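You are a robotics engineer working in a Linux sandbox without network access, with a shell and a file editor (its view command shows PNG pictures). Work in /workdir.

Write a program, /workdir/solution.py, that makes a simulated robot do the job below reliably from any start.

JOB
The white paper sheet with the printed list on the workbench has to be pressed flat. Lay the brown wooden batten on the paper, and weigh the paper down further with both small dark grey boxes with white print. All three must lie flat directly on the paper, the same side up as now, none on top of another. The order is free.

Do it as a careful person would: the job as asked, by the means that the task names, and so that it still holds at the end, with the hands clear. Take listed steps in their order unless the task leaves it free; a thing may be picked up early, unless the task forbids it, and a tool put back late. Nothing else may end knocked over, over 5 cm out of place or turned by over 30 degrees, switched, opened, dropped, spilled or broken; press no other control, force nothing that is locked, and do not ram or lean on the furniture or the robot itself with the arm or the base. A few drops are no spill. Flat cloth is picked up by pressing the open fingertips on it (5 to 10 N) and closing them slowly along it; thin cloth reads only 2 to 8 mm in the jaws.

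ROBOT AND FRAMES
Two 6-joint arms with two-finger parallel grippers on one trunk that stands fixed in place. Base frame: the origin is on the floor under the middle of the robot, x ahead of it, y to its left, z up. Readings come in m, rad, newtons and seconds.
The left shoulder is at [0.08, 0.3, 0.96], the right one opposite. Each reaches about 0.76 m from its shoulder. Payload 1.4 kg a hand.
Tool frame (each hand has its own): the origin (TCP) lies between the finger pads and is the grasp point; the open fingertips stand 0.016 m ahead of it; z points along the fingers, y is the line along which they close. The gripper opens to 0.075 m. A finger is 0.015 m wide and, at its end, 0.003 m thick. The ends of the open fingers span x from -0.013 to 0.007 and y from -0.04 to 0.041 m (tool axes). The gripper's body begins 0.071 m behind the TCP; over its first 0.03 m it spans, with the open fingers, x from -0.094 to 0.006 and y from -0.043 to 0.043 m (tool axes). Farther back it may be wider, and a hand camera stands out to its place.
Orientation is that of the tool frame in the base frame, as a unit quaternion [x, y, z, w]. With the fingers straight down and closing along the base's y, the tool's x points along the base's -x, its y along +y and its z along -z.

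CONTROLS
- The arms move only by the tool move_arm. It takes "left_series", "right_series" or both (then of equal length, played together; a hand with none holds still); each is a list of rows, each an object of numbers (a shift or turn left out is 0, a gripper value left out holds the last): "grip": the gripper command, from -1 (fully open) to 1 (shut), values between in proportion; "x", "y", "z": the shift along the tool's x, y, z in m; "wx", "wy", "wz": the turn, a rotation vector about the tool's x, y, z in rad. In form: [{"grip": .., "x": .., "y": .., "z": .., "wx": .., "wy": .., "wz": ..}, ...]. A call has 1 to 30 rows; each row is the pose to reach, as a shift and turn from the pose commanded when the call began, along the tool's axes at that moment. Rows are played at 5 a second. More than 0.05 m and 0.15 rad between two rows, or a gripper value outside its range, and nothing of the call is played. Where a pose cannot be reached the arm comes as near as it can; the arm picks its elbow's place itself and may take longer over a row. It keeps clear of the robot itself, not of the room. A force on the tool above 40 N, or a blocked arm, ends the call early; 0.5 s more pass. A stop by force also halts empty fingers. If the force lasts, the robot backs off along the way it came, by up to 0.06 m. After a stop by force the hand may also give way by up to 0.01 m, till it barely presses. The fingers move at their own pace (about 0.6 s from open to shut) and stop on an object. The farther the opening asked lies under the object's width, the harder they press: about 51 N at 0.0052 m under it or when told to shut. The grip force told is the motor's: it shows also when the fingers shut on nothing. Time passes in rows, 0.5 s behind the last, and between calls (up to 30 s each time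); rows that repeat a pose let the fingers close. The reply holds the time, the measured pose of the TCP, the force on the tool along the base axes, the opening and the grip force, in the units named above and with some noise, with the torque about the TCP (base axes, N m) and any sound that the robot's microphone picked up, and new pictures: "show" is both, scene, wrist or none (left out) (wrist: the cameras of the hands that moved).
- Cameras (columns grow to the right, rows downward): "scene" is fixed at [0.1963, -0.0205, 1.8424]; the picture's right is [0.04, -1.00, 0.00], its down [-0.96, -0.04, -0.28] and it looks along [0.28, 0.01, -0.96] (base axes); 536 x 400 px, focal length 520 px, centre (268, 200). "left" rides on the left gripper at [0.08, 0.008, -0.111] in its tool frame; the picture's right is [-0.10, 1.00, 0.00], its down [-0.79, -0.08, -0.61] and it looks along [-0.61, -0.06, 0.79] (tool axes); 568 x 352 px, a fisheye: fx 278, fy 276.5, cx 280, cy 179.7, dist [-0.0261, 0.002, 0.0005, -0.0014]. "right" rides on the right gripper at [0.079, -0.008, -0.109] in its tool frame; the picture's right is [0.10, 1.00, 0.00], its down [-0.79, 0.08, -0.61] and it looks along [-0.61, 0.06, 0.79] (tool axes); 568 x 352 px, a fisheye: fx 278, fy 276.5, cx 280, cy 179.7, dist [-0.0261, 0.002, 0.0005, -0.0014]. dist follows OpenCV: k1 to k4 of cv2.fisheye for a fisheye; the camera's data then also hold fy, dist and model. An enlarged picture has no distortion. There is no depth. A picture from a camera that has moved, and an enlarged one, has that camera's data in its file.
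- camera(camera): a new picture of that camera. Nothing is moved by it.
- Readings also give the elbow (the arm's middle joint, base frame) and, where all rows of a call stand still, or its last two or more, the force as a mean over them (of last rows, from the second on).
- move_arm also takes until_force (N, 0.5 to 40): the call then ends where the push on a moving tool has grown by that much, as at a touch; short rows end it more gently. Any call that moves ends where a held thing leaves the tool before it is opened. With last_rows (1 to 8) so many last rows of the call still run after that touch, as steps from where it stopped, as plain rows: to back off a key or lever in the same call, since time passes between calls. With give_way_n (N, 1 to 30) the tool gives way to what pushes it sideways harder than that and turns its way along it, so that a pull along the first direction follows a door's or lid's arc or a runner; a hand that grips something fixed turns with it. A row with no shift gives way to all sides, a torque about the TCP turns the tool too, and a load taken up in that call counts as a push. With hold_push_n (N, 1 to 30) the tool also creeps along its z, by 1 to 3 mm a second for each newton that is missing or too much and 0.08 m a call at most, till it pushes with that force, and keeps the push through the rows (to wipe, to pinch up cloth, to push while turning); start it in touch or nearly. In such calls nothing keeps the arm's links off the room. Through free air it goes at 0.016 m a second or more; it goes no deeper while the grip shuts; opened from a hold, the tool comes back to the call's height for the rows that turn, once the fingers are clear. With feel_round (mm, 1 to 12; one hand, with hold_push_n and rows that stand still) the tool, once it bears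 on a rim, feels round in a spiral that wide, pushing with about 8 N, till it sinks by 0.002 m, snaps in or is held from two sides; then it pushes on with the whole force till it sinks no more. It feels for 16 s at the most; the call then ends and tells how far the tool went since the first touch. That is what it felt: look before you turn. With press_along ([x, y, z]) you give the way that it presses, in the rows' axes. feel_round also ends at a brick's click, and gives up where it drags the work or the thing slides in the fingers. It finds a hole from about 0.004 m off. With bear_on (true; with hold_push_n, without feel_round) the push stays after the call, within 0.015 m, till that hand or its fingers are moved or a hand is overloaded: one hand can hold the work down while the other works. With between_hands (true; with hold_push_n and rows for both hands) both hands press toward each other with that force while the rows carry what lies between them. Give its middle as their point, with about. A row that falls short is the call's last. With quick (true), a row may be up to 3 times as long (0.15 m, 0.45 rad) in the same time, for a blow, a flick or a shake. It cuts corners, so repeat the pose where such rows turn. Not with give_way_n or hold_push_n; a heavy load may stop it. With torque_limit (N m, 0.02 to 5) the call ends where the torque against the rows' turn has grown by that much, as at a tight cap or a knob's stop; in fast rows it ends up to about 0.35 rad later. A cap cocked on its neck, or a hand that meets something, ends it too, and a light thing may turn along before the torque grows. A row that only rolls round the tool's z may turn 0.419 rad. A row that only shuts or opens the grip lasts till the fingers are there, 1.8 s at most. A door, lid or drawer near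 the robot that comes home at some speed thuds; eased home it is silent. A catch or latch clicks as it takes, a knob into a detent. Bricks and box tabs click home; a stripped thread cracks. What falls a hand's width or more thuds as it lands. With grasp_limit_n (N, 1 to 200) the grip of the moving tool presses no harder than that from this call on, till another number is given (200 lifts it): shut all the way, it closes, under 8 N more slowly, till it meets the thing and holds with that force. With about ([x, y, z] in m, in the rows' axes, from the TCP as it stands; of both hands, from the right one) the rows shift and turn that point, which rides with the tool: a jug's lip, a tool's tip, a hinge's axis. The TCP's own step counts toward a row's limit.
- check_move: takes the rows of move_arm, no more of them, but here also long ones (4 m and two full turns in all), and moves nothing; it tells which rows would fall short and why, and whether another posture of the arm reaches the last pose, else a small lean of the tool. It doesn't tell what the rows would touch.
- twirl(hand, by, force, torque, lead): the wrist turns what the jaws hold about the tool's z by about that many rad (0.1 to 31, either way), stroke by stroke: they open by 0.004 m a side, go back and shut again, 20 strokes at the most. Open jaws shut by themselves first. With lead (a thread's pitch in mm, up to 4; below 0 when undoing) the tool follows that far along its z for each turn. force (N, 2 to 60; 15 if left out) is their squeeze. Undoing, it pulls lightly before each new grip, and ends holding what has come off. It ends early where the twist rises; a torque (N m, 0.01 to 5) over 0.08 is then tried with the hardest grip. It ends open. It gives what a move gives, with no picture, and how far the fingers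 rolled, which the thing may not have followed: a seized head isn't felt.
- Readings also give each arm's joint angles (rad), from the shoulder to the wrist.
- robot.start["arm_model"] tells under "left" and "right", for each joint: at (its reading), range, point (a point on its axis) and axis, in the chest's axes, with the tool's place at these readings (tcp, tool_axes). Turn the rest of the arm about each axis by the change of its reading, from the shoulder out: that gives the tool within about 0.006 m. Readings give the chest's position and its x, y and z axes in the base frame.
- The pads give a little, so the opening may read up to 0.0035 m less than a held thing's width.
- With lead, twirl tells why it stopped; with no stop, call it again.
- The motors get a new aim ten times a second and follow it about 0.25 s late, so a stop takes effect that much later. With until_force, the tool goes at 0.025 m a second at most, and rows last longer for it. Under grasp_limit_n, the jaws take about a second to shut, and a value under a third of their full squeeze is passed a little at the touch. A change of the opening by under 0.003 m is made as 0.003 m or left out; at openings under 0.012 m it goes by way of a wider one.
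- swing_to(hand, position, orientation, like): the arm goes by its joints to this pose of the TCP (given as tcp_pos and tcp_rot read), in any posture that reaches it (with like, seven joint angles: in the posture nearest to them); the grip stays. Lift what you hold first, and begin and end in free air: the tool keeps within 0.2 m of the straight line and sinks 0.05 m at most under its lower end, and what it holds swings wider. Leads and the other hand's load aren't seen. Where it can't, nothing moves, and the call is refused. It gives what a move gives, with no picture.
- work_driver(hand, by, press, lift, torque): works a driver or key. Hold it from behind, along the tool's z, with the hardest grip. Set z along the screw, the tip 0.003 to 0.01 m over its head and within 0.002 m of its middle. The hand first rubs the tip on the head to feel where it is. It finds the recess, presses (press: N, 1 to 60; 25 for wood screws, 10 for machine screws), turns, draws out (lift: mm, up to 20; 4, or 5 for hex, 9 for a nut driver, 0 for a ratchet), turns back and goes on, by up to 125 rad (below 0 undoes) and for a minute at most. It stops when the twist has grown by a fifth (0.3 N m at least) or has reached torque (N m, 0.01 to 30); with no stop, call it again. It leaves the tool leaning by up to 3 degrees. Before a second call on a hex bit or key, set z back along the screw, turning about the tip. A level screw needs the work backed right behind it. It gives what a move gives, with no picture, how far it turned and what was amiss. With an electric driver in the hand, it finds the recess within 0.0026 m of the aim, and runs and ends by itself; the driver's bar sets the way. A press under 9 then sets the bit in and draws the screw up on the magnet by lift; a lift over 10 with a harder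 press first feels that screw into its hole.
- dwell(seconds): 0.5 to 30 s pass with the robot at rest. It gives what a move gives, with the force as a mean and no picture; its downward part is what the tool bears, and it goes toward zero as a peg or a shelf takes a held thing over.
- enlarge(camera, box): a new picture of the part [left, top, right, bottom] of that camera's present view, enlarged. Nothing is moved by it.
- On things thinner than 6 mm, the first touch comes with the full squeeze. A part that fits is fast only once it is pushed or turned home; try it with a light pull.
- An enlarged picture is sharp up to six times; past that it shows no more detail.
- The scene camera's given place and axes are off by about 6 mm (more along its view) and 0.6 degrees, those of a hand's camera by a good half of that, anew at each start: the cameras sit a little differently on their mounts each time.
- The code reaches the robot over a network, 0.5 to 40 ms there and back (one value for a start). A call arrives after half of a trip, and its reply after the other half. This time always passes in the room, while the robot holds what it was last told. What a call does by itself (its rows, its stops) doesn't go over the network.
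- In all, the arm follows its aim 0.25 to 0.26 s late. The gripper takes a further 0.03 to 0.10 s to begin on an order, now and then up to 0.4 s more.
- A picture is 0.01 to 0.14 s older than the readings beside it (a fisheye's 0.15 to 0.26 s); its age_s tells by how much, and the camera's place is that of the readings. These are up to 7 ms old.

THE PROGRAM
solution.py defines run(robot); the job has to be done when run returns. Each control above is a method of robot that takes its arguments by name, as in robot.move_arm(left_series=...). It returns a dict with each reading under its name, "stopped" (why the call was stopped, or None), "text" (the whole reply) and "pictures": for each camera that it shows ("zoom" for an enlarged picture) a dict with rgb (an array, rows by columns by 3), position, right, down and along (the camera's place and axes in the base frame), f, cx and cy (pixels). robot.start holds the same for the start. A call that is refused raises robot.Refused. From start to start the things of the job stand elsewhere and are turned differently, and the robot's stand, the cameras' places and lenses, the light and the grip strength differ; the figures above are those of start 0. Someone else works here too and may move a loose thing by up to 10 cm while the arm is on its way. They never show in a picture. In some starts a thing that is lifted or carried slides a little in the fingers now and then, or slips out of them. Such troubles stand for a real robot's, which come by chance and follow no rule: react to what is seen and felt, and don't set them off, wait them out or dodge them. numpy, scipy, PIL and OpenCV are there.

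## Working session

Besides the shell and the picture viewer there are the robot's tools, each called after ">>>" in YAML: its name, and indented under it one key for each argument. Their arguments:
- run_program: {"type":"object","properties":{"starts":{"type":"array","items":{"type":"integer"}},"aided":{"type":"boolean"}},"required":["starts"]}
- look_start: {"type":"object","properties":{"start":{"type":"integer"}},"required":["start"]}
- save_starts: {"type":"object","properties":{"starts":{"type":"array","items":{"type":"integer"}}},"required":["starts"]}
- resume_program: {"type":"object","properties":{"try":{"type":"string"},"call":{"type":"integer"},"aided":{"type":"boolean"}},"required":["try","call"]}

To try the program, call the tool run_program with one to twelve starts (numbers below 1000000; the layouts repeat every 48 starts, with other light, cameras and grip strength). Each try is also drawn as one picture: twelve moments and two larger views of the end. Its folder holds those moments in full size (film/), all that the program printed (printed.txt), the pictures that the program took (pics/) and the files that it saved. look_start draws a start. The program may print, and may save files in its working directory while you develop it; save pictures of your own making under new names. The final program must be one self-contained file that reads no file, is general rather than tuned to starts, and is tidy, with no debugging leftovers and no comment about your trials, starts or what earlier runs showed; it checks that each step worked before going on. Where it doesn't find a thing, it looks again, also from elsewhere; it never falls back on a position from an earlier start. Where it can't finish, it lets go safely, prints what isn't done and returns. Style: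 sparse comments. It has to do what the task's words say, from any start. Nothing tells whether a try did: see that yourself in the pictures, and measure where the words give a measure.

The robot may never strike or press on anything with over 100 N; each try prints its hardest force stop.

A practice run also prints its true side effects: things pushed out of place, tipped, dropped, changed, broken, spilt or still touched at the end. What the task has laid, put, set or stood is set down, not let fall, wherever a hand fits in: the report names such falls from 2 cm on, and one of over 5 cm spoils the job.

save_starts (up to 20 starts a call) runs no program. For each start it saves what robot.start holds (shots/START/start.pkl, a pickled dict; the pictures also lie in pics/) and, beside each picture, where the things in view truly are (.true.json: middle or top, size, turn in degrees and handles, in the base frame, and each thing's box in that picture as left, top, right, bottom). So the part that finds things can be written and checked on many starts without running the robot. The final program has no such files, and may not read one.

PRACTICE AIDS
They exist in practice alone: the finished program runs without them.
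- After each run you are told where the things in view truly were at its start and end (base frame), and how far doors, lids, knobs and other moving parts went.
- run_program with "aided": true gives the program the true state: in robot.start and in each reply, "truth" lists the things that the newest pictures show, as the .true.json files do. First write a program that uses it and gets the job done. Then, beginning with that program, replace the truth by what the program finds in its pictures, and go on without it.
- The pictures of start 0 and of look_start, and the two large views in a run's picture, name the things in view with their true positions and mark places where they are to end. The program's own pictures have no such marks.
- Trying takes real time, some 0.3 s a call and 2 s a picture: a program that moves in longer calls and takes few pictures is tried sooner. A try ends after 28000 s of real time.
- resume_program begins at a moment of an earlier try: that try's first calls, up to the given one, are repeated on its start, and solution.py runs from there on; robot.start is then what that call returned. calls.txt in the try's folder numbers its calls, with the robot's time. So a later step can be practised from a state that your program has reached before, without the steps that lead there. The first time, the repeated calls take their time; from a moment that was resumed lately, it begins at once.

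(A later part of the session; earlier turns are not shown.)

```bash
cd /workdir && ls && ls src my runs && wc -l src/*.py && cat my/build.py && cat src/a_geom.py src/b_vision.py
```

```text
my
pics
runs
shots
solution.py
src
start0
my:
__pycache__
base0.py
base1.py
build.py
fing.py
kin0.py
lib.py
m0.png
m1.png
m2.png
m3.png
mont.py
p0.png
p0.txt
p1.png
p1.txt
reach.py
side.py
stats.py
stiff.py
t.png
t_box.py
t_box2.py
t_det.py
t_f.py
t_f2.py
t_f3.py
t_f4.py
t_j.py
t_plan.py
t_v.py
tile.py
vis0.py

runs:
004_start0
005_start0
005_start2
006_start0
007_start0
008_start0
009_start6
010_start6

src:
a_geom.py
b_vision.py
c_arm.py
d_plan.py
e_job.py
z_dev.py
   83 src/a_geom.py
  306 src/b_vision.py
  224 src/c_arm.py
  271 src/d_plan.py
  262 src/e_job.py
   89 src/z_dev.py
 1235 total
import sys,re
s=''.join(open('/workdir/src/'+f).read() for f in('a_geom.py','b_vision.py','c_arm.py','d_plan.py','e_job.py'))
if 'final' in sys.argv: s=''.join(l for l in s.splitlines(True) if not l.rstrip().endswith('#D'))
else: s+=open('/workdir/src/z_dev.py').read()
open('/workdir/solution.py','w').write(s); compile(s,'s','exec'); print(len(s.splitlines()),'lines')
"""Weigh the paper down with the batten and both boxes.

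The scene camera finds the things, the hand cameras correct the arms' readings,
and a small planner picks arm, grasp and place. What no level grasp reaches is
first drawn nearer with the fingertips or handed on by way of the bench.
"""
import itertools
from collections import namedtuple

import cv2
import numpy as np
from scipy.linalg import block_diag
from scipy.spatial.transform import Rotation

BENCH_Z = 0.88
HALF = {"paper": np.array([0.100, 0.080, 0.0005]),
        "batten": np.array([0.110, 0.019, 0.015]),
        "box": np.array([0.040, 0.029, 0.017])}
UP = np.array([0.0, 0.0, 1.0])


# ---------------------------------------------------------------- poses

def pose_of(position=(0, 0, 0), rotation=np.eye(3)):
    position, rotation = np.asarray(position, float), np.asarray(rotation)
    pose = np.zeros(np.broadcast_shapes(position.shape[:-1], rotation.shape[:-2]) + (4, 4))
    pose[..., :3, :3], pose[..., :3, 3], pose[..., 3, 3] = rotation, position, 1
    return pose


def about(axis, angle):
    """Pose of a turn about the x, y or z axis (0, 1, 2)."""
    angle = np.asarray(angle, float)
    pose = pose_of(np.zeros(angle.shape + (3,)))
    i, j = (axis + 1) % 3, (axis + 2) % 3
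    pose[..., i, i] = pose[..., j, j] = np.cos(angle)
    pose[..., j, i], pose[..., i, j] = np.sin(angle), -np.sin(angle)
    return pose


def apply(pose, points):
    return points @ np.swapaxes(pose[..., :3, :3], -1, -2) + pose[..., None, :3, 3]


def inverse(pose):
    return np.linalg.inv(pose)


def shifted(pose, shift):
    return pose_of(shift) @ pose


def nudged(pose, step):
    """The pose shifted by step[:3] and turned about its own origin by step[3:], in the outer axes."""
    return pose_of(pose[:3, 3] + step[:3], Rotation.from_rotvec(step[3:]).as_matrix() @ pose[:3, :3])


def step_between(start, end):
    turn = Rotation.from_matrix(end[:3, :3] @ start[:3, :3].T).as_rotvec()
    return np.r_[end[:3, 3] - start[:3, 3], turn]


def lying(kind, x, y, yaw):
    return pose_of(np.stack(np.broadcast_arrays(x, y, BENCH_Z + HALF[kind][2]), -1)) @ about(2, yaw)


def slid(pose, step):
    return nudged(pose, np.array([step[0], step[1], 0, 0, 0, step[2]]))


def yaw_of(pose):
    return np.arctan2(pose[..., 1, 0], pose[..., 0, 0])


def distance_to(kind, pose, points):
    """Signed distance of points from a thing's surface."""
    beyond = np.abs(apply(inverse(pose), points)) - HALF[kind]
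    return np.linalg.norm(np.maximum(beyond, 0), axis=-1) + np.minimum(beyond.max(-1), 0)


Thing = namedtuple("Thing", "kind pose")


# ---------------------------------------------------------------- pictures

# Colour mixes that are higher on a thing than around it.
CONTRAST = {"paper": (0.33, 0.33, 0.33), "batten": (1.0, 0.0, -1.0),
            "box": (-0.33, -0.33, -0.33), "fingers": (-0.33, -0.33, -0.33)}
# The open finger's outline as the hand camera sees it: along the inner edge to the tip, then back outside.
FINGER_OUTLINE = np.array([[-0.0303, 0.0386, -0.0123], [-0.0140, 0.0392, 0.0148], [0.0000, 0.0372, 0.0152],
                           [0.0068, 0.0388, 0.0160], [0.0065, 0.0408, 0.0079], [0.0071, 0.0446, -0.0143],
                           [0.0071, 0.0531, -0.0341]])
PRINT_HALF = np.array([0.030, 0.017])
CELL = 0.0025
MAP_ORIGIN = np.array([0.15, -0.60])
MAP_SHAPE = (380, 480)


class View:
    def __init__(self, picture, pose=None):
        self.rgb = picture["rgb"].astype(np.float32)
        self.focal = np.array([picture["f"], picture.get("fy", picture["f"])])
        self.centre = np.array([picture["cx"], picture["cy"]]) - 0.5
        self.dist = picture.get("dist")
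        axes = np.column_stack([picture["right"], picture["down"], picture["along"]])
        self.pose = pose_of(picture["position"], Rotation.from_matrix(axes).as_matrix()) if pose is None else pose
        self.usable = np.zeros(self.rgb.shape[:2], np.uint8)
        self.usable[3:-3, 3:-3] = 1
        if self.dist is not None:
            rows, columns = np.indices(self.usable.shape)
            self.usable[np.hypot(columns - self.centre[0], rows - self.centre[1]) > self.focal[0]] = 0

    def pixels(self, points):
        """Where points given in the camera's frame show."""
        if self.dist is None:
            return points[..., :2] / points[..., 2:] * self.focal + self.centre
        radius = np.hypot(points[..., 0], points[..., 1]) + 1e-12
        angle = np.minimum(np.arctan2(radius, points[..., 2]), 1.4)
        bent = angle * np.polyval([*self.dist[::-1], 1], angle ** 2)
        return points[..., :2] * (bent / radius)[..., None] * self.focal + self.centre

    def project(self, points):
        return self.pixels(apply(inverse(self.pose), points))

    def ignore(self, points, border=6):
        """Leaves out the hull of these points (camera frame)."""
        hull = cv2.convexHull(np.rint(self.pixels(points)).astype(np.int32))
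        cv2.fillConvexPoly(self.usable, hull, 0)
        cv2.polylines(self.usable, [hull], True, 0, 2 * border)

    def from_above(self, height):
        """The picture laid on the bench's map at this height over the bench, and where it has content."""
        cells = np.moveaxis(np.indices(MAP_SHAPE), 0, -1) * CELL + MAP_ORIGIN
        pixels = self.project(np.dstack([cells, np.full(MAP_SHAPE, BENCH_Z + height)]))
        return sample(self.rgb, pixels), sample(self.usable, pixels) > 0


def sample(image, pixels):
    return cv2.remap(image, pixels.astype(np.float32), None, cv2.INTER_LINEAR)


def blurred(image, sigma):
    return cv2.GaussianBlur(image, (0, 0), sigma)


def outline(kind, eye):
    """Points on a shape's silhouette seen from eye, with tangents that have the shape on their right."""
    if kind == "fingers":
        corners = [FINGER_OUTLINE[::-1], FINGER_OUTLINE * (1, -1, 1)]
        edges = [edge for line in corners for edge in zip(line, line[1:])]
        spacing, trim = 0.001, 0.0005
    else:
        half, edges = HALF[kind], []
        for along in range(2 if kind == "paper" else 3):
            i, j = (along + 1) % 3, (along + 2) % 3
            for si, sj in itertools.product((-1, 1), repeat=2):
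                if (si * eye[i] > half[i]) != (sj * eye[j] > half[j]):
                    middle = si * half[i] * np.eye(3)[i] + sj * half[j] * np.eye(3)[j]
                    reach = half[along] * np.eye(3)[along]
                    reach *= np.sign(np.cross(middle - eye, reach) @ middle) or 1
                    edges.append((middle - reach, middle + reach))
        spacing, trim = 0.003, 0.003
    points, tangents = [np.zeros((0, 3))], [np.zeros((0, 3))]
    for start, end in edges:
        length = np.linalg.norm(end - start)
        places = np.linspace(trim, length - trim, int(length / spacing))
        points.append(start + np.outer(places / length, end - start))
        tangents.append(np.tile((end - start) * spacing / length, (len(places), 1)))
    return np.vstack(points), np.vstack(tangents)


def hidden_by(kind, pose, points):
    """Which points a thing hides; all in the camera's frame."""
    eye = inverse(pose)[:3, 3]
    rays = points @ pose[:3, :3] + 1e-12
    first, second = (-HALF[kind] - 0.002 - eye) / rays, (HALF[kind] + 0.002 - eye) / rays
    enter, leave = np.minimum(first, second).max(1), np.maximum(first, second).min(1)
    return (enter < leave) & (enter < 1) & (leave > 0)


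Fit = namedtuple("Fit", "x cov matched seen")


class EdgeFit:
    """Lays shapes on a picture's edges.

    poses(x) gives the shapes, and after them the things that only hide them, in the camera's frame; x ~ N(0, cov).
    """

    def __init__(self, view, kinds, poses, cov, hiding=()):
        self.view, self.kinds, self.poses, self.cov, self.hiding = view, kinds, poses, cov, hiding
        self.prior = np.linalg.inv(cov)
        self.rgb = blurred(view.rgb, 0.7)

    def edge_points(self, x):
        poses, found = self.poses(x), []
        for index, (kind, pose) in enumerate(zip(self.kinds, poses)):
            points, tangents = outline(kind, inverse(pose)[:3, 3])
            shown = np.ones(len(points), bool)
            for other, other_kind in enumerate([*self.kinds, *self.hiding]):
                if other != index and other_kind in ("box", "batten"):
                    shown &= ~hidden_by(other_kind, poses[other], apply(pose, points))
            found.append((points[shown], tangents[shown], np.full(shown.sum(), index)))
        points, tangents, self.owner = map(np.concatenate, zip(*found))

        def pixels(poses, points):
            return self.view.pixels(apply(poses[self.owner], points[:, None])[:, 0])

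        self.at = pixels(poses, points)
        along = pixels(poses, points + tangents) - self.at
        length = np.linalg.norm(along, axis=1) + 1e-9
        self.outward = along[:, ::-1] * (-1, 1) / length[:, None]
        self.weight = np.minimum(length / 3, 1)
        self.mix = np.array([CONTRAST[kind] for kind in self.kinds])[self.owner]
        self.motion = np.stack([(pixels(self.poses(x + dx), points) - self.at) / 1e-5
                                for dx in np.eye(len(x)) * 1e-5], -1)

    def contrast(self, rgb, at, reach):
        inner, outer = sample(rgb, at - self.outward * reach), sample(rgb, at + self.outward * reach)
        step = ((inner - outer) * self.mix).sum(-1) / ((inner + outer).mean(-1) / 2 + 10)
        return step * sample(self.view.usable, at)

    def search(self, x, blur, spread):
        self.edge_points(x)
        steps = np.random.default_rng(0).multivariate_normal(0 * x, self.cov * spread ** 2, 3000)
        steps[0] = 0
        at = self.at + np.einsum("pik,nk->npi", self.motion, steps)
        score = np.tanh(self.contrast(blurred(self.rgb, 0.6 * blur), at, blur) / 0.4) @ self.weight
        tried = x + steps
        return tried[np.argmax(score - 0.5 * ((tried @ self.prior) * tried).sum(1))]

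    def refine(self, x, radius):
        self.edge_points(x)
        offsets = np.arange(-radius, radius + 0.1, 0.5)
        steps = self.contrast(self.rgb, self.at + offsets[:, None, None] * self.outward, 1.0)
        peak = (steps * np.exp(-0.5 * (offsets[:, None] / radius) ** 2)).argmax(0)
        inner = peak.clip(1, len(offsets) - 2)
        before, top, after = (steps[inner + k, np.arange(len(peak))] for k in (-1, 0, 1))
        miss = offsets[inner] + 0.25 * np.clip((before - after) / (before - 2 * top + after - 1e-9), -2, 2)
        seen = self.weight * sample(self.view.usable, self.at[None])[0]
        good = seen * ((peak == inner) & (top > 0.08))
        slope = np.einsum("pi,pik->pk", self.outward, self.motion)
        dx = 0 * x
        for _ in range(6):
            weight = good / (1 + ((miss - slope @ dx) / max(0.8, radius / 3)) ** 2) ** 2 / 4
            information = slope.T @ (slope * weight[:, None]) + self.prior
            dx = np.linalg.solve(information, slope.T @ (weight * miss) - self.prior @ x)
        matched = good * (np.abs(miss - slope @ dx) < 1.5)
        return Fit(x + dx, np.linalg.inv(information),
                   *(np.bincount(self.owner, part, len(self.kinds)) for part in (matched, seen)))

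    def run(self, blurs=(3,)):
        x = np.zeros(len(self.cov))
        for level, blur in enumerate(blurs):
            x = self.search(x, blur, 0.4 ** level)
        for radius in (8, 6, 4, 3, 3):
            fit = self.refine(x, radius)
            x = fit.x
        return fit


def spread(*sigmas):
    return np.diag(np.square(np.concatenate([np.atleast_1d(sigma) for sigma in sigmas])))


def cells_of(points):
    return ((points[..., :2] - MAP_ORIGIN) / CELL)[..., ::-1]


def fill_hull(mask, cells, value=1):
    cv2.fillConvexPoly(mask, cv2.convexHull(np.rint(cells).astype(np.int32)), value)


def disc(radius):
    return cv2.getStructuringElement(cv2.MORPH_ELLIPSE, (2 * radius + 1,) * 2)


def corners_of(thing):
    return apply(thing.pose, HALF[thing.kind] * np.array(list(itertools.product((-1, 1), repeat=3))))


class Bench:
    """The bench top in a scene picture: its extent, its colour and what else stands on it."""
    CLUTTER_HEIGHT = 0.05

    def __init__(self, view):
        self.view = view
        rgb, shown = view.from_above(0)
        log = blurred(np.log(rgb + 10), 2)
        green, warm = log @ (-0.5, 1, -0.5), log @ (1, 0, -1)
        low, high = np.percentile(green[shown], (15, 90))
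        level = np.uint8(np.clip((green - low) / (high - low), 0, 1) * 255)
        bare = shown & (level > cv2.threshold(level[shown], 0, 1, cv2.THRESH_OTSU)[0])
        bare &= (np.abs(warm - np.median(warm[bare])) < 0.15) & (green < high + 0.1)
        self.bare = cv2.morphologyEx(np.uint8(bare), cv2.MORPH_OPEN, disc(3))
        _, labels, stats, _ = cv2.connectedComponentsWithStats(self.bare)
        self.top = np.zeros(MAP_SHAPE, np.uint8)
        fill_hull(self.top, cv2.findNonZero(np.uint8(labels == 1 + stats[1:, cv2.CC_STAT_AREA].argmax())))

    def map_clutter(self, things):
        eye, clutter = self.view.pose[:3, 3], np.zeros(MAP_SHAPE, np.uint8)
        unknown = self.top & (1 - self.bare)
        for thing in things:
            corners = corners_of(thing)
            cells = cells_of(eye + (corners - eye) * (BENCH_Z - eye[2]) / (corners[:, 2:] - eye[2]))
            shadow = np.zeros(MAP_SHAPE, np.uint8)
            fill_hull(shadow, cells)
            unknown[cv2.dilate(shadow, disc(2)) > 0] = 0
            core = thing.pose[:3, 3] + (corners - thing.pose[:3, 3]) * (0.9 if thing.kind == "paper" else 0.2)
            fill_hull(self.top, np.vstack([cv2.findNonZero(self.top)[:, 0], cells_of(core)]))
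        unknown = cv2.morphologyEx(unknown, cv2.MORPH_OPEN, disc(3))
        for contour in cv2.findContours(unknown, cv2.RETR_EXTERNAL, cv2.CHAIN_APPROX_SIMPLE)[0]:
            if cv2.contourArea(contour) * CELL ** 2 > 0.002:
                cv2.drawContours(clutter, [contour], 0, 1, -1)
        shrink = 1 - self.CLUTTER_HEIGHT / (eye[2] - BENCH_Z)
        raised = cv2.warpAffine(clutter, cv2.getRotationMatrix2D(tuple(cells_of(eye)), 0, shrink), MAP_SHAPE[::-1])
        self.to_clutter = cv2.distanceTransform(1 - (clutter & raised), cv2.DIST_L2, 5) * CELL
        self.to_edge = cv2.distanceTransform(self.top, cv2.DIST_L2, 5) * CELL

    @staticmethod
    def look_up(distances, points):
        cells = np.rint(cells_of(points)).astype(int)
        return distances[cells[..., 1].clip(0, MAP_SHAPE[0] - 1), cells[..., 0].clip(0, MAP_SHAPE[1] - 1)]

    def inside(self, points):
        return self.look_up(self.to_edge, points)

    def clear_of_clutter(self, points):
        above = points[..., 2] - BENCH_Z - self.CLUTTER_HEIGHT
        return np.hypot(self.look_up(self.to_clutter, points), np.maximum(above, 0))


def zone_mean(image, yaw, half, inner, outer):
    """Mean of the image over the band from inner to outer (m) around a turned rectangle's rim."""
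    span = int((np.hypot(*half) + 0.03) / CELL)
    offsets = np.moveaxis(np.mgrid[-span:span + 1, -span:span + 1], 0, -1) * CELL
    beyond = (np.abs(offsets @ about(2, yaw)[:2, :2]) - half).max(-1)
    zone = np.clip(np.minimum(beyond - inner, outer - beyond) / CELL + 0.5, 0, 1)
    return cv2.filter2D(image, -1, zone / zone.sum())


def likely_places(view, bench, kind, count):
    """The poses at which the picture, seen from above, looks most like this kind of thing."""
    rgb, shown = view.from_above(2 * HALF[kind][2])
    log, bare = np.log(rgb + 10), shown & (bench.bare > 0)
    if not bare.any():
        return []
    log -= np.median(log[bare], axis=0)
    light = log.mean(2)
    if kind == "paper":
        like = np.clip(light / 0.4, 0, 1) - np.clip(log[..., 0] - log[..., 2] - 0.3, 0, 1)
    else:
        like = np.clip(np.minimum(log[..., 0] - log[..., 1], log[..., 1] - log[..., 2]) / 0.25, 0, 1)
    like *= shown

    def score(yaw):
        if kind != "box":
            return zone_mean(like, yaw, HALF[kind][:2], -0.025, 0) - zone_mean(like, yaw, HALF[kind][:2], 0.003, 0.02)
        border, square = (zone_mean(light ** power, yaw, HALF[kind][:2], -0.007, -0.002) for power in (1, 2))
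        printed = np.minimum(zone_mean(light, yaw, PRINT_HALF, -0.008, 0), zone_mean(light, yaw, PRINT_HALF, -0.02, -0.008))
        odd = np.sqrt(np.abs(square - border ** 2)) + np.abs(border - np.clip(border, -0.8, 0))
        return (np.minimum(printed - border, 0.5) - 1.5 * odd) * 2

    yaws = np.radians(np.arange(0, 180, 6))
    scores = np.array([score(yaw) for yaw in yaws])
    best = scores.max(0) * cv2.dilate(bench.top, disc(30)) * shown
    places = []
    for _ in range(count):
        i, j = np.unravel_index(best.argmax(), best.shape)
        if best[i, j] < 0.2:
            break
        places.append(lying(kind, *(MAP_ORIGIN + CELL * np.array([i, j])), yaws[scores[:, i, j].argmax()]))
        log_line("   likely", kind, best[i, j]) #D
        cv2.circle(best, (int(j), int(i)), 18, 0, -1)
    return places


def fit_lying(view, thing, others=()):
    """Fits one thing on the bench; gives it back with the share of its outline that was found."""
    to_camera = inverse(view.pose)

    def poses(x):
        seen = to_camera @ np.array([slid(thing.pose, x), *(other.pose for other in others)])
        seen[:, :3, 3] *= 1 + x[3]
        return seen

    leeway = spread(0.002, 0.002, 0.04, 0.012) if thing.kind == "box" else spread(0.004, 0.004, 0.04, 0.012)
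    fit = EdgeFit(view, [thing.kind], poses, leeway, [other.kind for other in others]).run((3,))
    return Thing(thing.kind, slid(thing.pose, fit.x)), fit.matched[0] / (fit.seen[0] + 5)
```

```bash
cd /workdir && cat src/c_arm.py
```

```text
# ---------------------------------------------------------------- arms

UPPER_ARM, FOREARM, WRIST, ELBOW_OFFSET = 0.264, 0.2523, 0.074, 0.2402
WRIST_TO_TCP = np.array([0.0435, 0.0, 0.1666])
JOINT_LOW = np.array([-2.583, -1.5359, 0.035, -1.5359, 0.035, -2.0595])
JOINT_HIGH = np.array([3.019, 2.0595, 3.054, 1.5359, 3.1067, 2.0595])
JOINT_FRICTION = np.radians([0.17, 0.6, 0.3, 0.3, 0.3, 0.3])
JOINT_STIFFNESS = np.array([80.0, 80.0, 80.0, 25.0, 10.0, 10.0])
OPEN = 0.075
SQUEEZE = 28
# How far the true hand may be from the read one: joint zeros, the arm's base, and a rest that changes with posture.
ARM_ERROR = spread([0.025] * 6, 0.010, 0.010, 0.004, 0.003, 0.003, 0.01, [0.002] * 3, [0.012] * 3)


class Retry(Exception):
    """A step didn't go as planned; the bench has to be looked at anew."""


def hand_axes(heading, tilt, roll=0.0):
    """Fingers down, swung by tilt toward the heading."""
    return about(2, heading) @ about(1, np.pi - np.asarray(tilt)) @ about(2, roll)


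def finger_points(opening):
    """Points on both fingers (first axis), in the tool frame; the first four of each are at its tip."""
    points = []
    for z, back, thickness in ((0.016, -0.010, 0.003), (0.0, -0.021, 0.005), (-0.02, -0.036, 0.009),
                               (-0.036, -0.055, 0.016), (-0.055, -0.094, 0.028)):
        points += [(x, opening / 2 + y, z) for x in (0.006, back) for y in (0, thickness)]
        points += [((0.006 + back) / 2, opening / 2 + thickness, z)] * (z < 0)
    return np.array([points, np.multiply(points, (1, -1, 1))])


RAIL = np.array(list(itertools.product((0.006, -0.04, -0.094), (-0.06, -0.02, 0.02, 0.06), (-0.075,))))
HAND_BODY = np.vstack([RAIL, list(itertools.product((0.078, 0.1), (-0.019, 0.019), (-0.111, -0.133))),
                       list(itertools.product((0.0, -0.09), (-0.035, 0.035), (-0.15, -0.21))), [(0.045, 0, -0.11)]])


class Arm:
    def __init__(self, robot, side):
        self.robot, self.side, self.sign = robot, side, 1 if side == "left" else -1
        self.base = np.array([0.06, 0.3 * self.sign, 0.96])
        self.reply = robot.start
        self.aim, self.aim_known = self.read_pose(), False
        self.trim, self.moving = np.zeros(6), np.zeros(6)
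        self.error, self.error_cov = np.zeros(len(ARM_ERROR)), ARM_ERROR.copy()
        self.last_seen = self.read_pose()
        self.finger_pictures = [robot.start["pictures"][side]]
        self.mount = self.given_mount = inverse(self.aim) @ View(self.finger_pictures[0]).pose

    def forward(self, q):
        q = np.moveaxis(q, -1, 0)
        pose = pose_of(self.base) @ about(2, -self.sign * q[0]) @ pose_of((0.02, 0, 0))
        for angle, length in ((q[1], UPPER_ARM), (q[2] - ELBOW_OFFSET, FOREARM), (q[3] + ELBOW_OFFSET, WRIST)):
            pose = pose @ about(1, angle) @ pose_of((0, 0, length))
        return pose @ about(0, self.sign * (np.pi / 2 - q[4])) @ about(2, -self.sign * q[5]) @ pose_of(WRIST_TO_TCP)

    def backward(self, pose):
        """Joint angles for a pose, and how far the arm is from full stretch."""
        x, z = pose[..., :3, 0], pose[..., :3, 2]
        wrist = pose[..., :3, 3] - pose[..., :3, :3] @ WRIST_TO_TCP - self.base
        yaw = np.arctan2(wrist[..., 1], wrist[..., 0])
        cos, sin = np.cos(yaw), np.sin(yaw)
        swing = np.arcsin(np.clip(z[..., 1] * cos - z[..., 0] * sin, -1, 1))
        pitch = np.arctan2(z[..., 0] * cos + z[..., 1] * sin, z[..., 2]) % (2 * np.pi)
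        out = np.hypot(wrist[..., 0], wrist[..., 1]) - 0.02 - WRIST * np.sin(pitch)
        up = wrist[..., 2] - WRIST * np.cos(pitch)
        span = np.hypot(out, up)
        bend = np.arccos(np.clip((span ** 2 - UPPER_ARM ** 2 - FOREARM ** 2) / (2 * UPPER_ARM * FOREARM), -1, 1))
        shoulder = np.arctan2(out, up) - np.arctan2(FOREARM * np.sin(bend), UPPER_ARM + FOREARM * np.cos(bend))
        unrolled = np.stack([cos * np.cos(pitch), sin * np.cos(pitch), -np.sin(pitch)], -1)
        roll = np.arctan2((x * np.cross(z, unrolled)).sum(-1), (x * unrolled).sum(-1))
        elbow = bend + ELBOW_OFFSET
        return np.stack([-self.sign * yaw, shoulder, elbow, pitch - shoulder - elbow,
                         np.pi / 2 + self.sign * swing, -self.sign * roll], -1), UPPER_ARM + FOREARM - span

    def read_pose(self):
        return pose_of(self.reply[f"{self.side}_tcp_pos"],
                       Rotation.from_quat(self.reply[f"{self.side}_tcp_rot"]).as_matrix())

    def joints(self):
        return self.backward(self.read_pose())[0]

    def opening(self):
        return self.reply[f"{self.side}_grip_width"]

    def pose_with(self, error, q):
        return nudged(np.eye(4), error[6:12]) @ self.forward(q + error[:6]) @ nudged(np.eye(4), error[12:18])

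    def pose(self):
        """Where the hand truly is, as far as its camera has told."""
        return self.pose_with(self.error, self.joints())

    def solve(self, poses):
        base, tool = (inverse(nudged(np.eye(4), self.error[k:k + 6])) for k in (6, 12))
        q, stretch = self.backward(base @ poses @ tool)
        return q - self.error[:6], stretch

    def slack(self, poses):
        """How far within reach the poses are (m); negative where they are not."""
        q, stretch = self.solve(poses)
        limits = np.minimum(q - JOINT_LOW, JOINT_HIGH - q).min(-1)
        return np.minimum(stretch - 0.005, np.where(stretch > 0, (limits - 0.05) * 0.2, 1))

    def drawn_in(self, poses):
        """The poses, moved toward the shoulder as far as it takes to reach them."""
        for _ in range(3):
            inward = (self.base - poses[..., :3, 3] + poses[..., :3, :3] @ WRIST_TO_TCP) * (1, 1, 0)
            lacking = np.maximum(0.0052 - self.solve(poses)[1], 0)
            poses = shifted(poses, inward * (lacking / np.linalg.norm(inward, axis=-1))[..., None])
        return poses

    def yield_to(self, q, force):
        """How far the soft joints give when the fingertips push with this force."""
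        tips = self.forward(q[:, None] + np.vstack([np.zeros(6), 1e-5 * np.eye(6)])) @ (0, 0, 0.016, 1)
        return np.einsum("njk,nk->nj", (tips[:, 1:, :3] - tips[:, :1, :3]) / 1e-5, force) / JOINT_STIFFNESS

    def send(self, aims, grip=None, **options):
        for first in range(0, len(aims), 30):
            rows = []
            for step in inverse(self.aim) @ aims[first:first + 30]:
                rows.append(dict(zip(("x", "y", "z", "wx", "wy", "wz"), step_between(np.eye(4), step).tolist())))
                if grip is not None:
                    rows[-1]["grip"] = float(np.clip(1 - 2 * grip / OPEN, -1, 1))
            self.reply = self.robot.move_arm(**{f"{self.side}_series": rows}, **options)
            self.aim = aims[first:first + 30][-1]
            if self.reply["stopped"] or "out of reach" in self.reply["text"]:
                log_line(self.reply["text"]) #D
                self.aim, self.aim_known, self.trim = self.read_pose(), False, np.zeros(6)
                raise Retry(self.reply["stopped"] or "a pose was out of reach")

    def follow(self, poses, pace=0.025, grip=None, force=None, touching=False):
        """Goes through the poses, pace (m) a row, leading each joint by its friction and by the force asked for."""
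        poses = self.drawn_in(np.reshape(poses, (-1, 4, 4)))
        corners = np.vstack([self.joints(), self.solve(poses)[0].clip(JOINT_LOW + 0.03, JOINT_HIGH - 0.03)])
        moves = np.linalg.norm(np.diff(self.forward(corners)[:, :3, 3], axis=0), axis=1)
        times = np.cumsum(np.r_[0, np.maximum(moves / pace, np.abs(np.diff(corners, axis=0)).sum(1) / 0.12) + 1e-6])
        ticks = np.linspace(0, times[-1], int(times[-1]) + 2)
        q = np.column_stack([np.interp(ticks, times, column) for column in corners.T])
        lead, start = [], q[0]
        for row in q[1:]:
            began = np.abs(row - start) > 0.001
            self.moving, start = np.where(began, np.sign(row - start), self.moving), np.where(began, row, start)
            lead.append(self.moving * JOINT_FRICTION + self.trim)
        aims = q[1:] + lead
        if force is not None:
            force = np.vstack([force[:1], force])
            aims += self.yield_to(q[1:], np.column_stack([np.interp(ticks[1:], times, part) for part in force.T]))
        aims[:, 2] = np.maximum(aims[:, 2], ELBOW_OFFSET + 0.22)
        self.send(self.forward(np.vstack([aims, aims[-1]])), grip)
        if not touching:
            self.trim = np.clip(self.trim + 0.5 * (q[-1] - self.joints()), -0.03, 0.03)
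        log_move(self, poses[-1], q[-1]) #D

    def settle(self, pose, tolerance=0.002):
        for _ in range(3):
            if np.linalg.norm((self.drawn_in(pose) - self.pose())[:3, 3]) > tolerance:
                self.follow(pose, 0.006)

    def set_grip(self, opening):
        self.send(np.array([self.aim] * 5), opening, grasp_limit_n=SQUEEZE)

    def park(self, aside=0.0):
        pose = pose_of((0.30 - aside / 2, self.sign * (0.33 + aside), 1.0)) @ hand_axes(0, 0.3)
        self.follow(pose, 0.03, OPEN)
        if not self.aim_known:
            self.reply = self.robot.swing_to(hand=self.side, position=pose[:3, 3].tolist(),
                                             orientation=Rotation.from_matrix(pose[:3, :3]).as_quat().tolist())
            self.aim, self.aim_known, self.trim = pose, True, np.zeros(6)

    def view(self):
        self.send(self.aim[None], show="wrist")
        picture = self.reply["pictures"][self.side]
        if self.opening() > OPEN - 0.001 and len(self.finger_pictures) < 4:
            self.finger_pictures.append(picture)
            self.find_mount()
        view = View(picture, self.pose() @ self.mount)
        for part in (*finger_points(self.opening()), RAIL + (0, 0, 0.012)):
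            view.ignore(apply(inverse(self.mount), part))
        view.usable[300:, 100:470] = 0
        return view

    def find_mount(self):
        """Finds how the camera sits from the fingers, which stay sharp when its pictures are averaged."""
        mean = np.exp(np.mean([np.log(picture["rgb"] + 10.0) for picture in self.finger_pictures], axis=0)) - 10
        fit = EdgeFit(View(dict(self.finger_pictures[0], rgb=mean)), ["fingers"],
                      lambda x: inverse(nudged(self.given_mount, x))[None],
                      spread([0.003] * 3, [0.003] * 3)).run((4, 2))
        log_line("   mount", self.side, fit.x * 1000, fit.matched / fit.seen) #D
        if fit.matched[0] > 0.6 * fit.seen[0]:
            self.mount = nudged(self.given_mount, fit.x)

    def locate(self, view, things, held=()):
        """Fits the hand's error and the lying things to a picture, and returns the fit and the things."""
        q, count = self.joints(), len(self.error)
        travel = step_between(self.last_seen, self.read_pose()) * np.repeat((1, 0.2), 3)
        keep = np.r_[np.ones(12), np.full(6, 0.9 * np.exp(-np.linalg.norm(travel) / 0.15))]
        error, cov = self.error * keep, self.error_cov * np.outer(keep, keep) + ARM_ERROR * (1.01 - keep ** 2)

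        def moved(x):
            return [Thing(thing.kind, slid(thing.pose, step)) for thing, step in zip(things, x[count:].reshape(-1, 3))]

        def poses(x):
            to_camera = inverse(self.pose_with(error + x[:count], q) @ self.mount)
            return np.array([to_camera @ thing.pose for thing in moved(x)] +
                            [inverse(self.mount) @ thing.pose for thing in held])

        leeway = [spread(0.002, 0.002, 0.001 / HALF[thing.kind][0]) for thing in things]
        fit = EdgeFit(view, [thing.kind for thing in things], poses, block_diag(cov, *leeway),
                      [thing.kind for thing in held]).run((7, 4, 2))
        good = fit.matched.sum() > 0.45 * fit.seen.sum() + 8
        if good:
            self.error, self.error_cov, self.last_seen = error + fit.x[:count], fit.cov[:count, :count], self.read_pose()
        log_fit(self, view, things, held, poses(fit.x), fit, good) #D
        return good, fit, moved(fit.x)

    def find_in_hand(self, view, held):
        """The held thing (its pose in the tool frame) as the picture shows it, or None."""
        fit = EdgeFit(view, [held.kind], lambda x: (inverse(self.mount) @ nudged(held.pose, x))[None],
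                      spread(0.005, 0.001, 0.005, 0.015, 0.08, 0.015)).run((7, 4, 2))
        log_line("   in hand", fit.x[:3] * 1000, np.degrees(fit.x[3:]), fit.matched, fit.seen) #D
        return Thing(held.kind, nudged(held.pose, fit.x)) if fit.matched[0] > 0.4 * fit.seen[0] + 5 else None
```

```bash
cd /workdir && cat src/d_plan.py
```

```text
# ---------------------------------------------------------------- planning

GRIP_HEIGHT = {"box": 0.024, "batten": 0.023}
GRIP_OFFSETS = {"box": (0.0, -0.010, -0.018), "batten": (0.0, -0.03, -0.055, 0.03, 0.055)}
LIFT = 0.025
CLEAR_OF_TOP = 0.036
PUSH_HEIGHT = 0.009
RUN_UP = 0.012

# A carry's hold is the tool pose in the thing's frame; a shove's tools are the tool poses in that frame too.
Carry = namedtuple("Carry", "arm index hold target final")
Shove = namedtuple("Shove", "arm index tools pressing")


def holds_for(kind):
    """All level grasps across the thing's width, and how much each is disliked."""
    flip, tilt, offset = np.array(list(itertools.product(
        (0, np.pi), np.radians((-12, 3, 15, 25, 33, 39, 45, 50)), GRIP_OFFSETS[kind]))).T
    place = np.column_stack([offset, 0 * offset, 0 * offset + GRIP_HEIGHT[kind] - HALF[kind][2]])
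    dislike = 0.25 * (tilt / np.radians(50)) ** 4 + 0.25 * (offset / GRIP_OFFSETS[kind][-1]) ** 2
    return about(2, flip) @ pose_of(place) @ hand_axes(0, tilt), dislike


def backed_off(tools, height):
    """The tool poses drawn back along the fingers till they are that much higher."""
    return shifted(tools, tools[..., :3, 2] * height / tools[..., 2:3, 2])


def rim_of(kind):
    """Points along the lower edges of a thing."""
    a, b, c = HALF[kind]
    along, across = np.linspace(-a, a, int(a / 0.008) + 1), np.linspace(-b, b, int(b / 0.008) + 1)
    return np.array([(x, y, -c) for x in along for y in (-b, b)] + [(x, y, -c) for x in (-a, a) for y in across[1:-1]])


def release_opening(kind):
    return min(OPEN, 2 * HALF[kind][1] + 0.014)


def on_paper(thing, paper):
    beyond = np.abs(apply(inverse(paper.pose), corners_of(thing))[:, :2]).max(0) - HALF["paper"][:2]
    return beyond[0] < (0.022 if thing.kind == "batten" else 0.002) and beyond[1] < 0.002


def shove_options(thing):
    """Ways to slide a thing with the shut fingertips, by pushing a side or by pressing on the top.

    Returns the touched points and pushed faces' inward normals (zero on top), and the poses the thing goes through.
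    """
    half, touches = HALF[thing.kind][:2], []
    for axis, sign, side in itertools.product((0, 1), (-1, 1), (-1, 0, 1)):
        normal, point = -sign * np.eye(2)[axis], side * (half - np.maximum(0.011, 0.2 * half))
        point[axis] = sign * half[axis]
        touches.append((point, normal))
    tops = ((0, 0), (0.018, 0), (-0.018, 0), (0, 0.01), (0, -0.01)) if thing.kind == "box" else \
        itertools.product((-0.085, 0, 0.085), (-0.006, 0.006))
    touches += [(point, (0, 0)) for point in tops]
    lengths = np.array([0.025, 0.045, 0.07, 0.1])
    point, normal, angle, length = map(np.array, zip(*(
        (*touch, angle, length) for touch in touches for angle in np.radians(range(0, 360, 15)) for length in lengths)))
    pressing, way = ~normal.any(1), np.column_stack([np.cos(angle), np.sin(angle)])
    lever = np.column_stack([-point[:, 1], point[:, 0]])
    inertia = (half ** 2).sum() * np.where(pressing & (thing.kind == "box"), 8, 1) + (point ** 2).sum(1)
    force = way - lever * ((lever * way).sum(1) / inertia)[:, None]
    grips = (force * normal).sum(1) > 0.92 * np.linalg.norm(force, axis=1)
    stands = (np.abs(0.75 * point + 0.02 * way) < 0.93 * half).all(1)

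    touch, yaw, poses, steps = point.copy(), np.zeros(len(point)), [], 10
    for _ in range(steps + 1):
        poses.append(pose_of(np.pad(touch, ((0, 0), (0, 1)))) @ about(2, yaw) @ pose_of(np.pad(-point, ((0, 0), (0, 1)))))
        heading = angle + np.where(pressing, 0, yaw)
        touch = touch + np.column_stack([np.cos(heading), np.sin(heading)]) * (length / steps)[:, None]
        yaw = yaw + (lever[:, 0] * np.cos(heading - yaw) + lever[:, 1] * np.sin(heading - yaw)) / inertia * length / steps
    chosen = np.where(pressing, stands, grips) & (np.abs(yaw) < 0.85)
    return point[chosen], normal[chosen], thing.pose @ np.stack(poses, 1)[chosen]


class Planner:
    """Chooses the next move. Efforts under 1 stand for grasps that can be made."""

    def __init__(self, arms, bench, paper, things):
        self.arms, self.bench, self.paper, self.things = arms, bench, paper, things
        self.random = np.random.default_rng(int(arms[0].reply["time_s"] + arms[1].reply["time_s"]))

    def others(self, index, things=None):
        return [thing for other, thing in enumerate(things or self.things) if other != index]

    def room(self, points, obstacles):
        gaps = [distance_to(thing.kind, thing.pose, points) for thing in obstacles]
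        return np.min([self.bench.clear_of_clutter(points), *gaps], axis=(0, -1))

    def hand_room(self, tools, opening, obstacles):
        fingers, body = apply(tools, np.vstack(finger_points(opening))), apply(tools, HAND_BODY)
        return np.min([self.room(fingers, obstacles) - 0.005, self.room(body, obstacles) - 0.008,
                       body[..., 2].min(-1) - BENCH_Z - 0.012], axis=0)

    def efforts(self, arm, kind, poses, obstacles, opening):
        """The effort of each grasp (last axis) on a thing at these poses."""
        holds, dislike = holds_for(kind)
        tools = poses[..., None, :, :] @ holds
        away = backed_off(tools, CLEAR_OF_TOP)
        margin = np.min([arm.slack(stage) for stage in (tools, shifted(tools, UP * LIFT), away)], axis=0)
        near = margin > -0.03
        room = np.minimum(*(self.hand_room(stage[near], opening, obstacles) for stage in (tools, away)))
        margin[near] = np.where(room < 0, np.minimum(margin[near], 0) + np.maximum(room, -0.02), margin[near])
        return dislike + 15 * (0.03 - np.minimum(margin, 0.03)) + (margin < 0.003) + 10 * np.maximum(-margin, 0)

    def places(self, kind, side, end):
        """Poses on the paper: the batten along one long edge, the boxes in the corners at the other."""
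        if kind == "batten":
            u, v, yaw = 0, side * 0.051, np.array([0, np.pi])
        else:
            yaw = np.radians(np.arange(0, 360, 15))
            extent = np.abs(about(2, yaw)[:, :2, :2]) @ HALF[kind][:2]
            u, v = end * (0.090 - extent[:, 0]), -side * (0.068 - extent[:, 1])
        return pose_of(self.paper.pose[:3, 3] * (1, 1, 0)) @ about(2, yaw_of(self.paper.pose)) @ lying(kind, u, v, yaw)

    def placing(self, kind, places, obstacles):
        """The effort by arm, place and grasp."""
        askew = 0.15 * np.abs(np.sin(2 * (yaw_of(places) - yaw_of(self.paper.pose))))
        askew += 9 * (self.room(apply(places, rim_of(kind)), obstacles) < 0.010)
        return np.array([self.efforts(arm, kind, places, obstacles, release_opening(kind)) + askew[:, None]
                         for arm in self.arms])

    def remaining(self, kind, poses, placing, obstacles):
        """Roughly how many more moves it takes before a thing at these poses can be carried to its place."""
        picking = np.array([self.efforts(arm, kind, poses, obstacles, OPEN) for arm in self.arms])
        best = placing.min(1)[:, None]
        direct = np.where(best < 1, picking + 0.5 * best, 99).min((0, 2))
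        return np.minimum(direct, picking.min((0, 2)) + 1.3 + 0.5 * best.min()) + 99 * (best.min() >= 1)

    def first_steps(self):
        """Which thing to take next and where to, best first, judged by whole orders of laying."""
        indices, steps = range(len(self.things)), {}
        due = {index for index in indices if not on_paper(self.things[index], self.paper)}
        orders = [order for count in indices for order in itertools.permutations(indices, count + 1) if due <= set(order)]
        for side, end in itertools.product((-1, 1), repeat=2):
            after = {(): (0, self.things)}
            for order in orders:
                for count, index in enumerate(order):
                    total, things = after[order[:count]]
                    if order[:count + 1] in after:
                        continue
                    kind, obstacles = things[index].kind, self.others(index, things)
                    places = self.places(kind, side, end * (-1) ** index)
                    placing = self.placing(kind, places, obstacles)
                    cost = 1 + self.remaining(kind, things[index].pose[None], placing, obstacles)[0]
                    laid = Thing(kind, places[placing.min((0, 2)).argmin()])
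                    after[order[:count + 1]] = (total + cost * (1 - 0.1 * count),
                                                [laid if other == index else things[other] for other in indices])
                key = order[0], side, end * (-1) ** order[0] * (self.things[order[0]].kind == "box")
                steps[key] = min(steps.get(key, 999), after[order][0])
        log_line("  steps", sorted((round(float(v), 2), k) for k, v in steps.items())[:5]) #D
        return sorted(steps, key=steps.get)

    def carry_path(self, arm, kind, hold, start, end, obstacles):
        """Tool poses that take a lifted thing over the bench, as low as the way allows; None if there are none."""
        share = np.linspace(0, 1, 25)
        turn = (yaw_of(end) - yaw_of(start) + np.pi) % (2 * np.pi) - np.pi
        line = end[:3, 3] - start[:3, 3]
        across, rim = np.cross(UP, line) / (np.linalg.norm(line) + 0.01), rim_of(kind)
        for height, bow, timing, swept in itertools.product((LIFT, 0.055, 0.072), (0, 0.04, -0.04, 0.08, -0.08),
                                                            (1, 0.5, 2.5), (turn, turn - 2 * np.pi * np.sign(turn))):
            x, y, _ = (start[:3, 3] + np.outer(share, line) + np.outer(bow * np.sin(np.pi * share), across)).T
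            flat = lying(kind, x, y, yaw_of(start) + swept * share ** timing)
            rise = np.linspace(LIFT, height, 4)
            poses = shifted(flat[np.r_[[0] * 4, :25, [24] * 4]], np.outer(np.r_[rise, [height] * 25, rise[::-1]], UP))
            tools = arm.drawn_in(poses @ hold)
            if arm.slack(tools).min() < -0.002 or np.abs(np.diff(arm.solve(tools)[0], axis=0)).max() > 0.7:
                continue
            poses = tools @ inverse(hold)
            room = np.minimum(self.room(apply(poses, rim), obstacles) - 0.014,
                              self.hand_room(tools, 2 * HALF[kind][1], obstacles) - 0.004)
            over = self.bench.inside(poses[:, :3, 3]) - 0.03
            if all(gap.min() >= min(0, gap[0], gap[-1]) - 0.001 for gap in (room, over)):
                return tools
        return None

    def best_carry(self, index, targets, costs, final):
        """The cheapest carry that has a free way; costs go by arm, target and grasp."""
        thing, holds = self.things[index], holds_for(self.things[index].kind)[0]
        for rank in np.argsort(costs, axis=None)[:12]:
            arm, target, hold = np.unravel_index(rank, costs.shape)
            if costs[arm, target, hold] < 50 and self.carry_path(self.arms[arm], thing.kind, holds[hold], thing.pose,
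                                                                 targets[target], self.others(index)) is not None:
                return costs[arm, target, hold], Carry(self.arms[arm], index, holds[hold], targets[target], final)
        return np.inf, None

    def best_relay(self, index, picking, placing):
        """A carry to a free spot from where the thing is easier to take on."""
        kind, obstacles = self.things[index].kind, self.others(index)
        spots = lying(kind, *self.random.uniform((0.36, -0.3, -np.pi), (0.72, 0.3, np.pi), (3000, 3)).T)
        rims = apply(spots, rim_of(kind))
        spots = spots[(self.bench.inside(rims).min(1) > 0.012) & (self.room(rims, obstacles) > 0.02)][:500]
        setting = np.array([self.efforts(arm, kind, spots, obstacles, release_opening(kind)) for arm in self.arms])
        costs = np.where((setting < 1) & (picking < 1), 0.5 * (setting + picking), 99)
        costs += (self.remaining(kind, spots, placing, obstacles) + 0.6 +
                  np.linalg.norm((spots - self.things[index].pose)[:, :2, 3], axis=1))[:, None]
        return self.best_carry(index, spots, costs, False) if len(spots) else (np.inf, None)

    def shove_tools(self, thing, point, normal, poses, obstacles):
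        """The arm and the tool poses for one shove, from the run-up on; None if no hand can make it."""
        touched, pressing = apply(poses, np.r_[point, 0][None])[:, 0], not normal.any()
        inward = poses[:, :3, :2] @ normal
        touched = np.vstack([touched[0] - RUN_UP * inward[0], touched])
        touched[:, 2] = BENCH_Z + (2 * HALF[thing.kind][2] if pressing else PUSH_HEIGHT)
        leans = [(tilt, 0) for tilt in ((25, 35, 45, 54) if pressing else (36, 43, 49))]
        leans += [(tilt, roll) for tilt in (55, 62, 68) for roll in (-100, 100) if pressing]
        swing, tilt, roll = np.radians([(swing, *lean) for swing in range(-45, 46, 15) for lean in leans]).T
        found = []
        for arm in self.arms:
            heading = np.arctan2(*(touched.mean(0) - arm.base)[1::-1]) + swing
            axes = hand_axes(heading, tilt, roll)
            tips = apply(axes, np.vstack(finger_points(0)[:, :4]))
            tip = tips[np.arange(len(axes)), tips[..., 2].argmin(1)] if pressing else \
                np.column_stack([tips[:, [2, 6], :2].mean(1), tips[..., 2].min(1)])
            tools = shifted(axes[:, None], touched - tip[:, None])
            ends = backed_off(tools[:, [0, -1]], 0.01 if pressing else CLEAR_OF_TOP)
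            slack = arm.slack(np.concatenate([tools, ends], 1)).min(1)
            facing = (np.column_stack([np.cos(heading), np.sin(heading)]) @ inward[:, :2].T).min(1)
            cost = 15 * (0.03 - np.minimum(slack, 0.03)) + 0.2 * (tilt / 0.9) ** 4 + 0.2 * swing ** 2
            for option in np.flatnonzero((slack > 0.003) & (pressing | (facing > 0.3))):
                if self.hand_room(np.vstack([tools[option], ends[option]]), 0, obstacles).min() > 0:
                    found.append((cost[option], arm, tools[option]))
        return min(found, key=lambda entry: entry[0], default=None)

    def best_shove(self, index, placing):
        thing, obstacles = self.things[index], [*self.others(index), self.paper]
        points, normals, paths = shove_options(thing)
        rims = apply(paths, rim_of(thing.kind))
        gaps = np.stack([self.room(rims, obstacles) - 0.014, self.bench.inside(rims).min(-1) - 0.02])
        free = (gaps.min(2) >= np.minimum(gaps[..., 0], 0) - 0.001).all(0)
        if distance_to("paper", self.paper.pose, rims[0, 0]).min() < 0.003 or not free.any():
            return np.inf, None
        points, normals, paths = points[free], normals[free], paths[free]
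        travel = np.linalg.norm(np.diff(apply(paths, np.pad(points, ((0, 0), (0, 1)))[:, None, None]), axis=1), axis=-1)
        costs = self.remaining(thing.kind, paths[:, -1], placing, self.others(index)) + 0.7 + 3 * travel.sum((1, 2))
        costs += 0.1 * ~normals.any(1)
        best = np.inf, None
        for option in np.argsort(costs):
            if costs[option] >= best[0]:
                break
            found = self.shove_tools(thing, points[option], normals[option], paths[option], obstacles)
            if found and costs[option] + found[0] < best[0]:
                best = costs[option] + found[0], Shove(found[1], index, inverse(thing.pose) @ found[2],
                                                       not normals[option].any())
                log_shove(paths[option], points[option]) #D
        return best

    def next_move(self):
        fallback = np.inf, None
        for index, side, end in self.first_steps()[:6]:
            thing, obstacles = self.things[index], self.others(index)
            places = self.places(thing.kind, side, end)
            placing = self.placing(thing.kind, places, obstacles)
            picking = np.array([self.efforts(arm, thing.kind, thing.pose[None], obstacles, OPEN) for arm in self.arms])
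            _, move = self.best_carry(index, places, np.where((picking < 1) & (placing < 1), picking + placing, 99), True)
            if move:
                return move
            options = [self.best_shove(index, placing)]
            if picking.min() < 1:
                options.append(self.best_relay(index, picking, placing))
            cost, move = min(options, key=lambda option: option[0])
            gain = self.remaining(thing.kind, thing.pose[None], placing, obstacles)[0] + 1.2 - cost
            log_line("  prep", index, side, end, [round(float(o[0]), 2) for o in options], "gain", gain) #D
            if gain > 0.2:
                return move
            fallback = min(fallback, (-gain, move), key=lambda option: option[0])
        return fallback[1]
```

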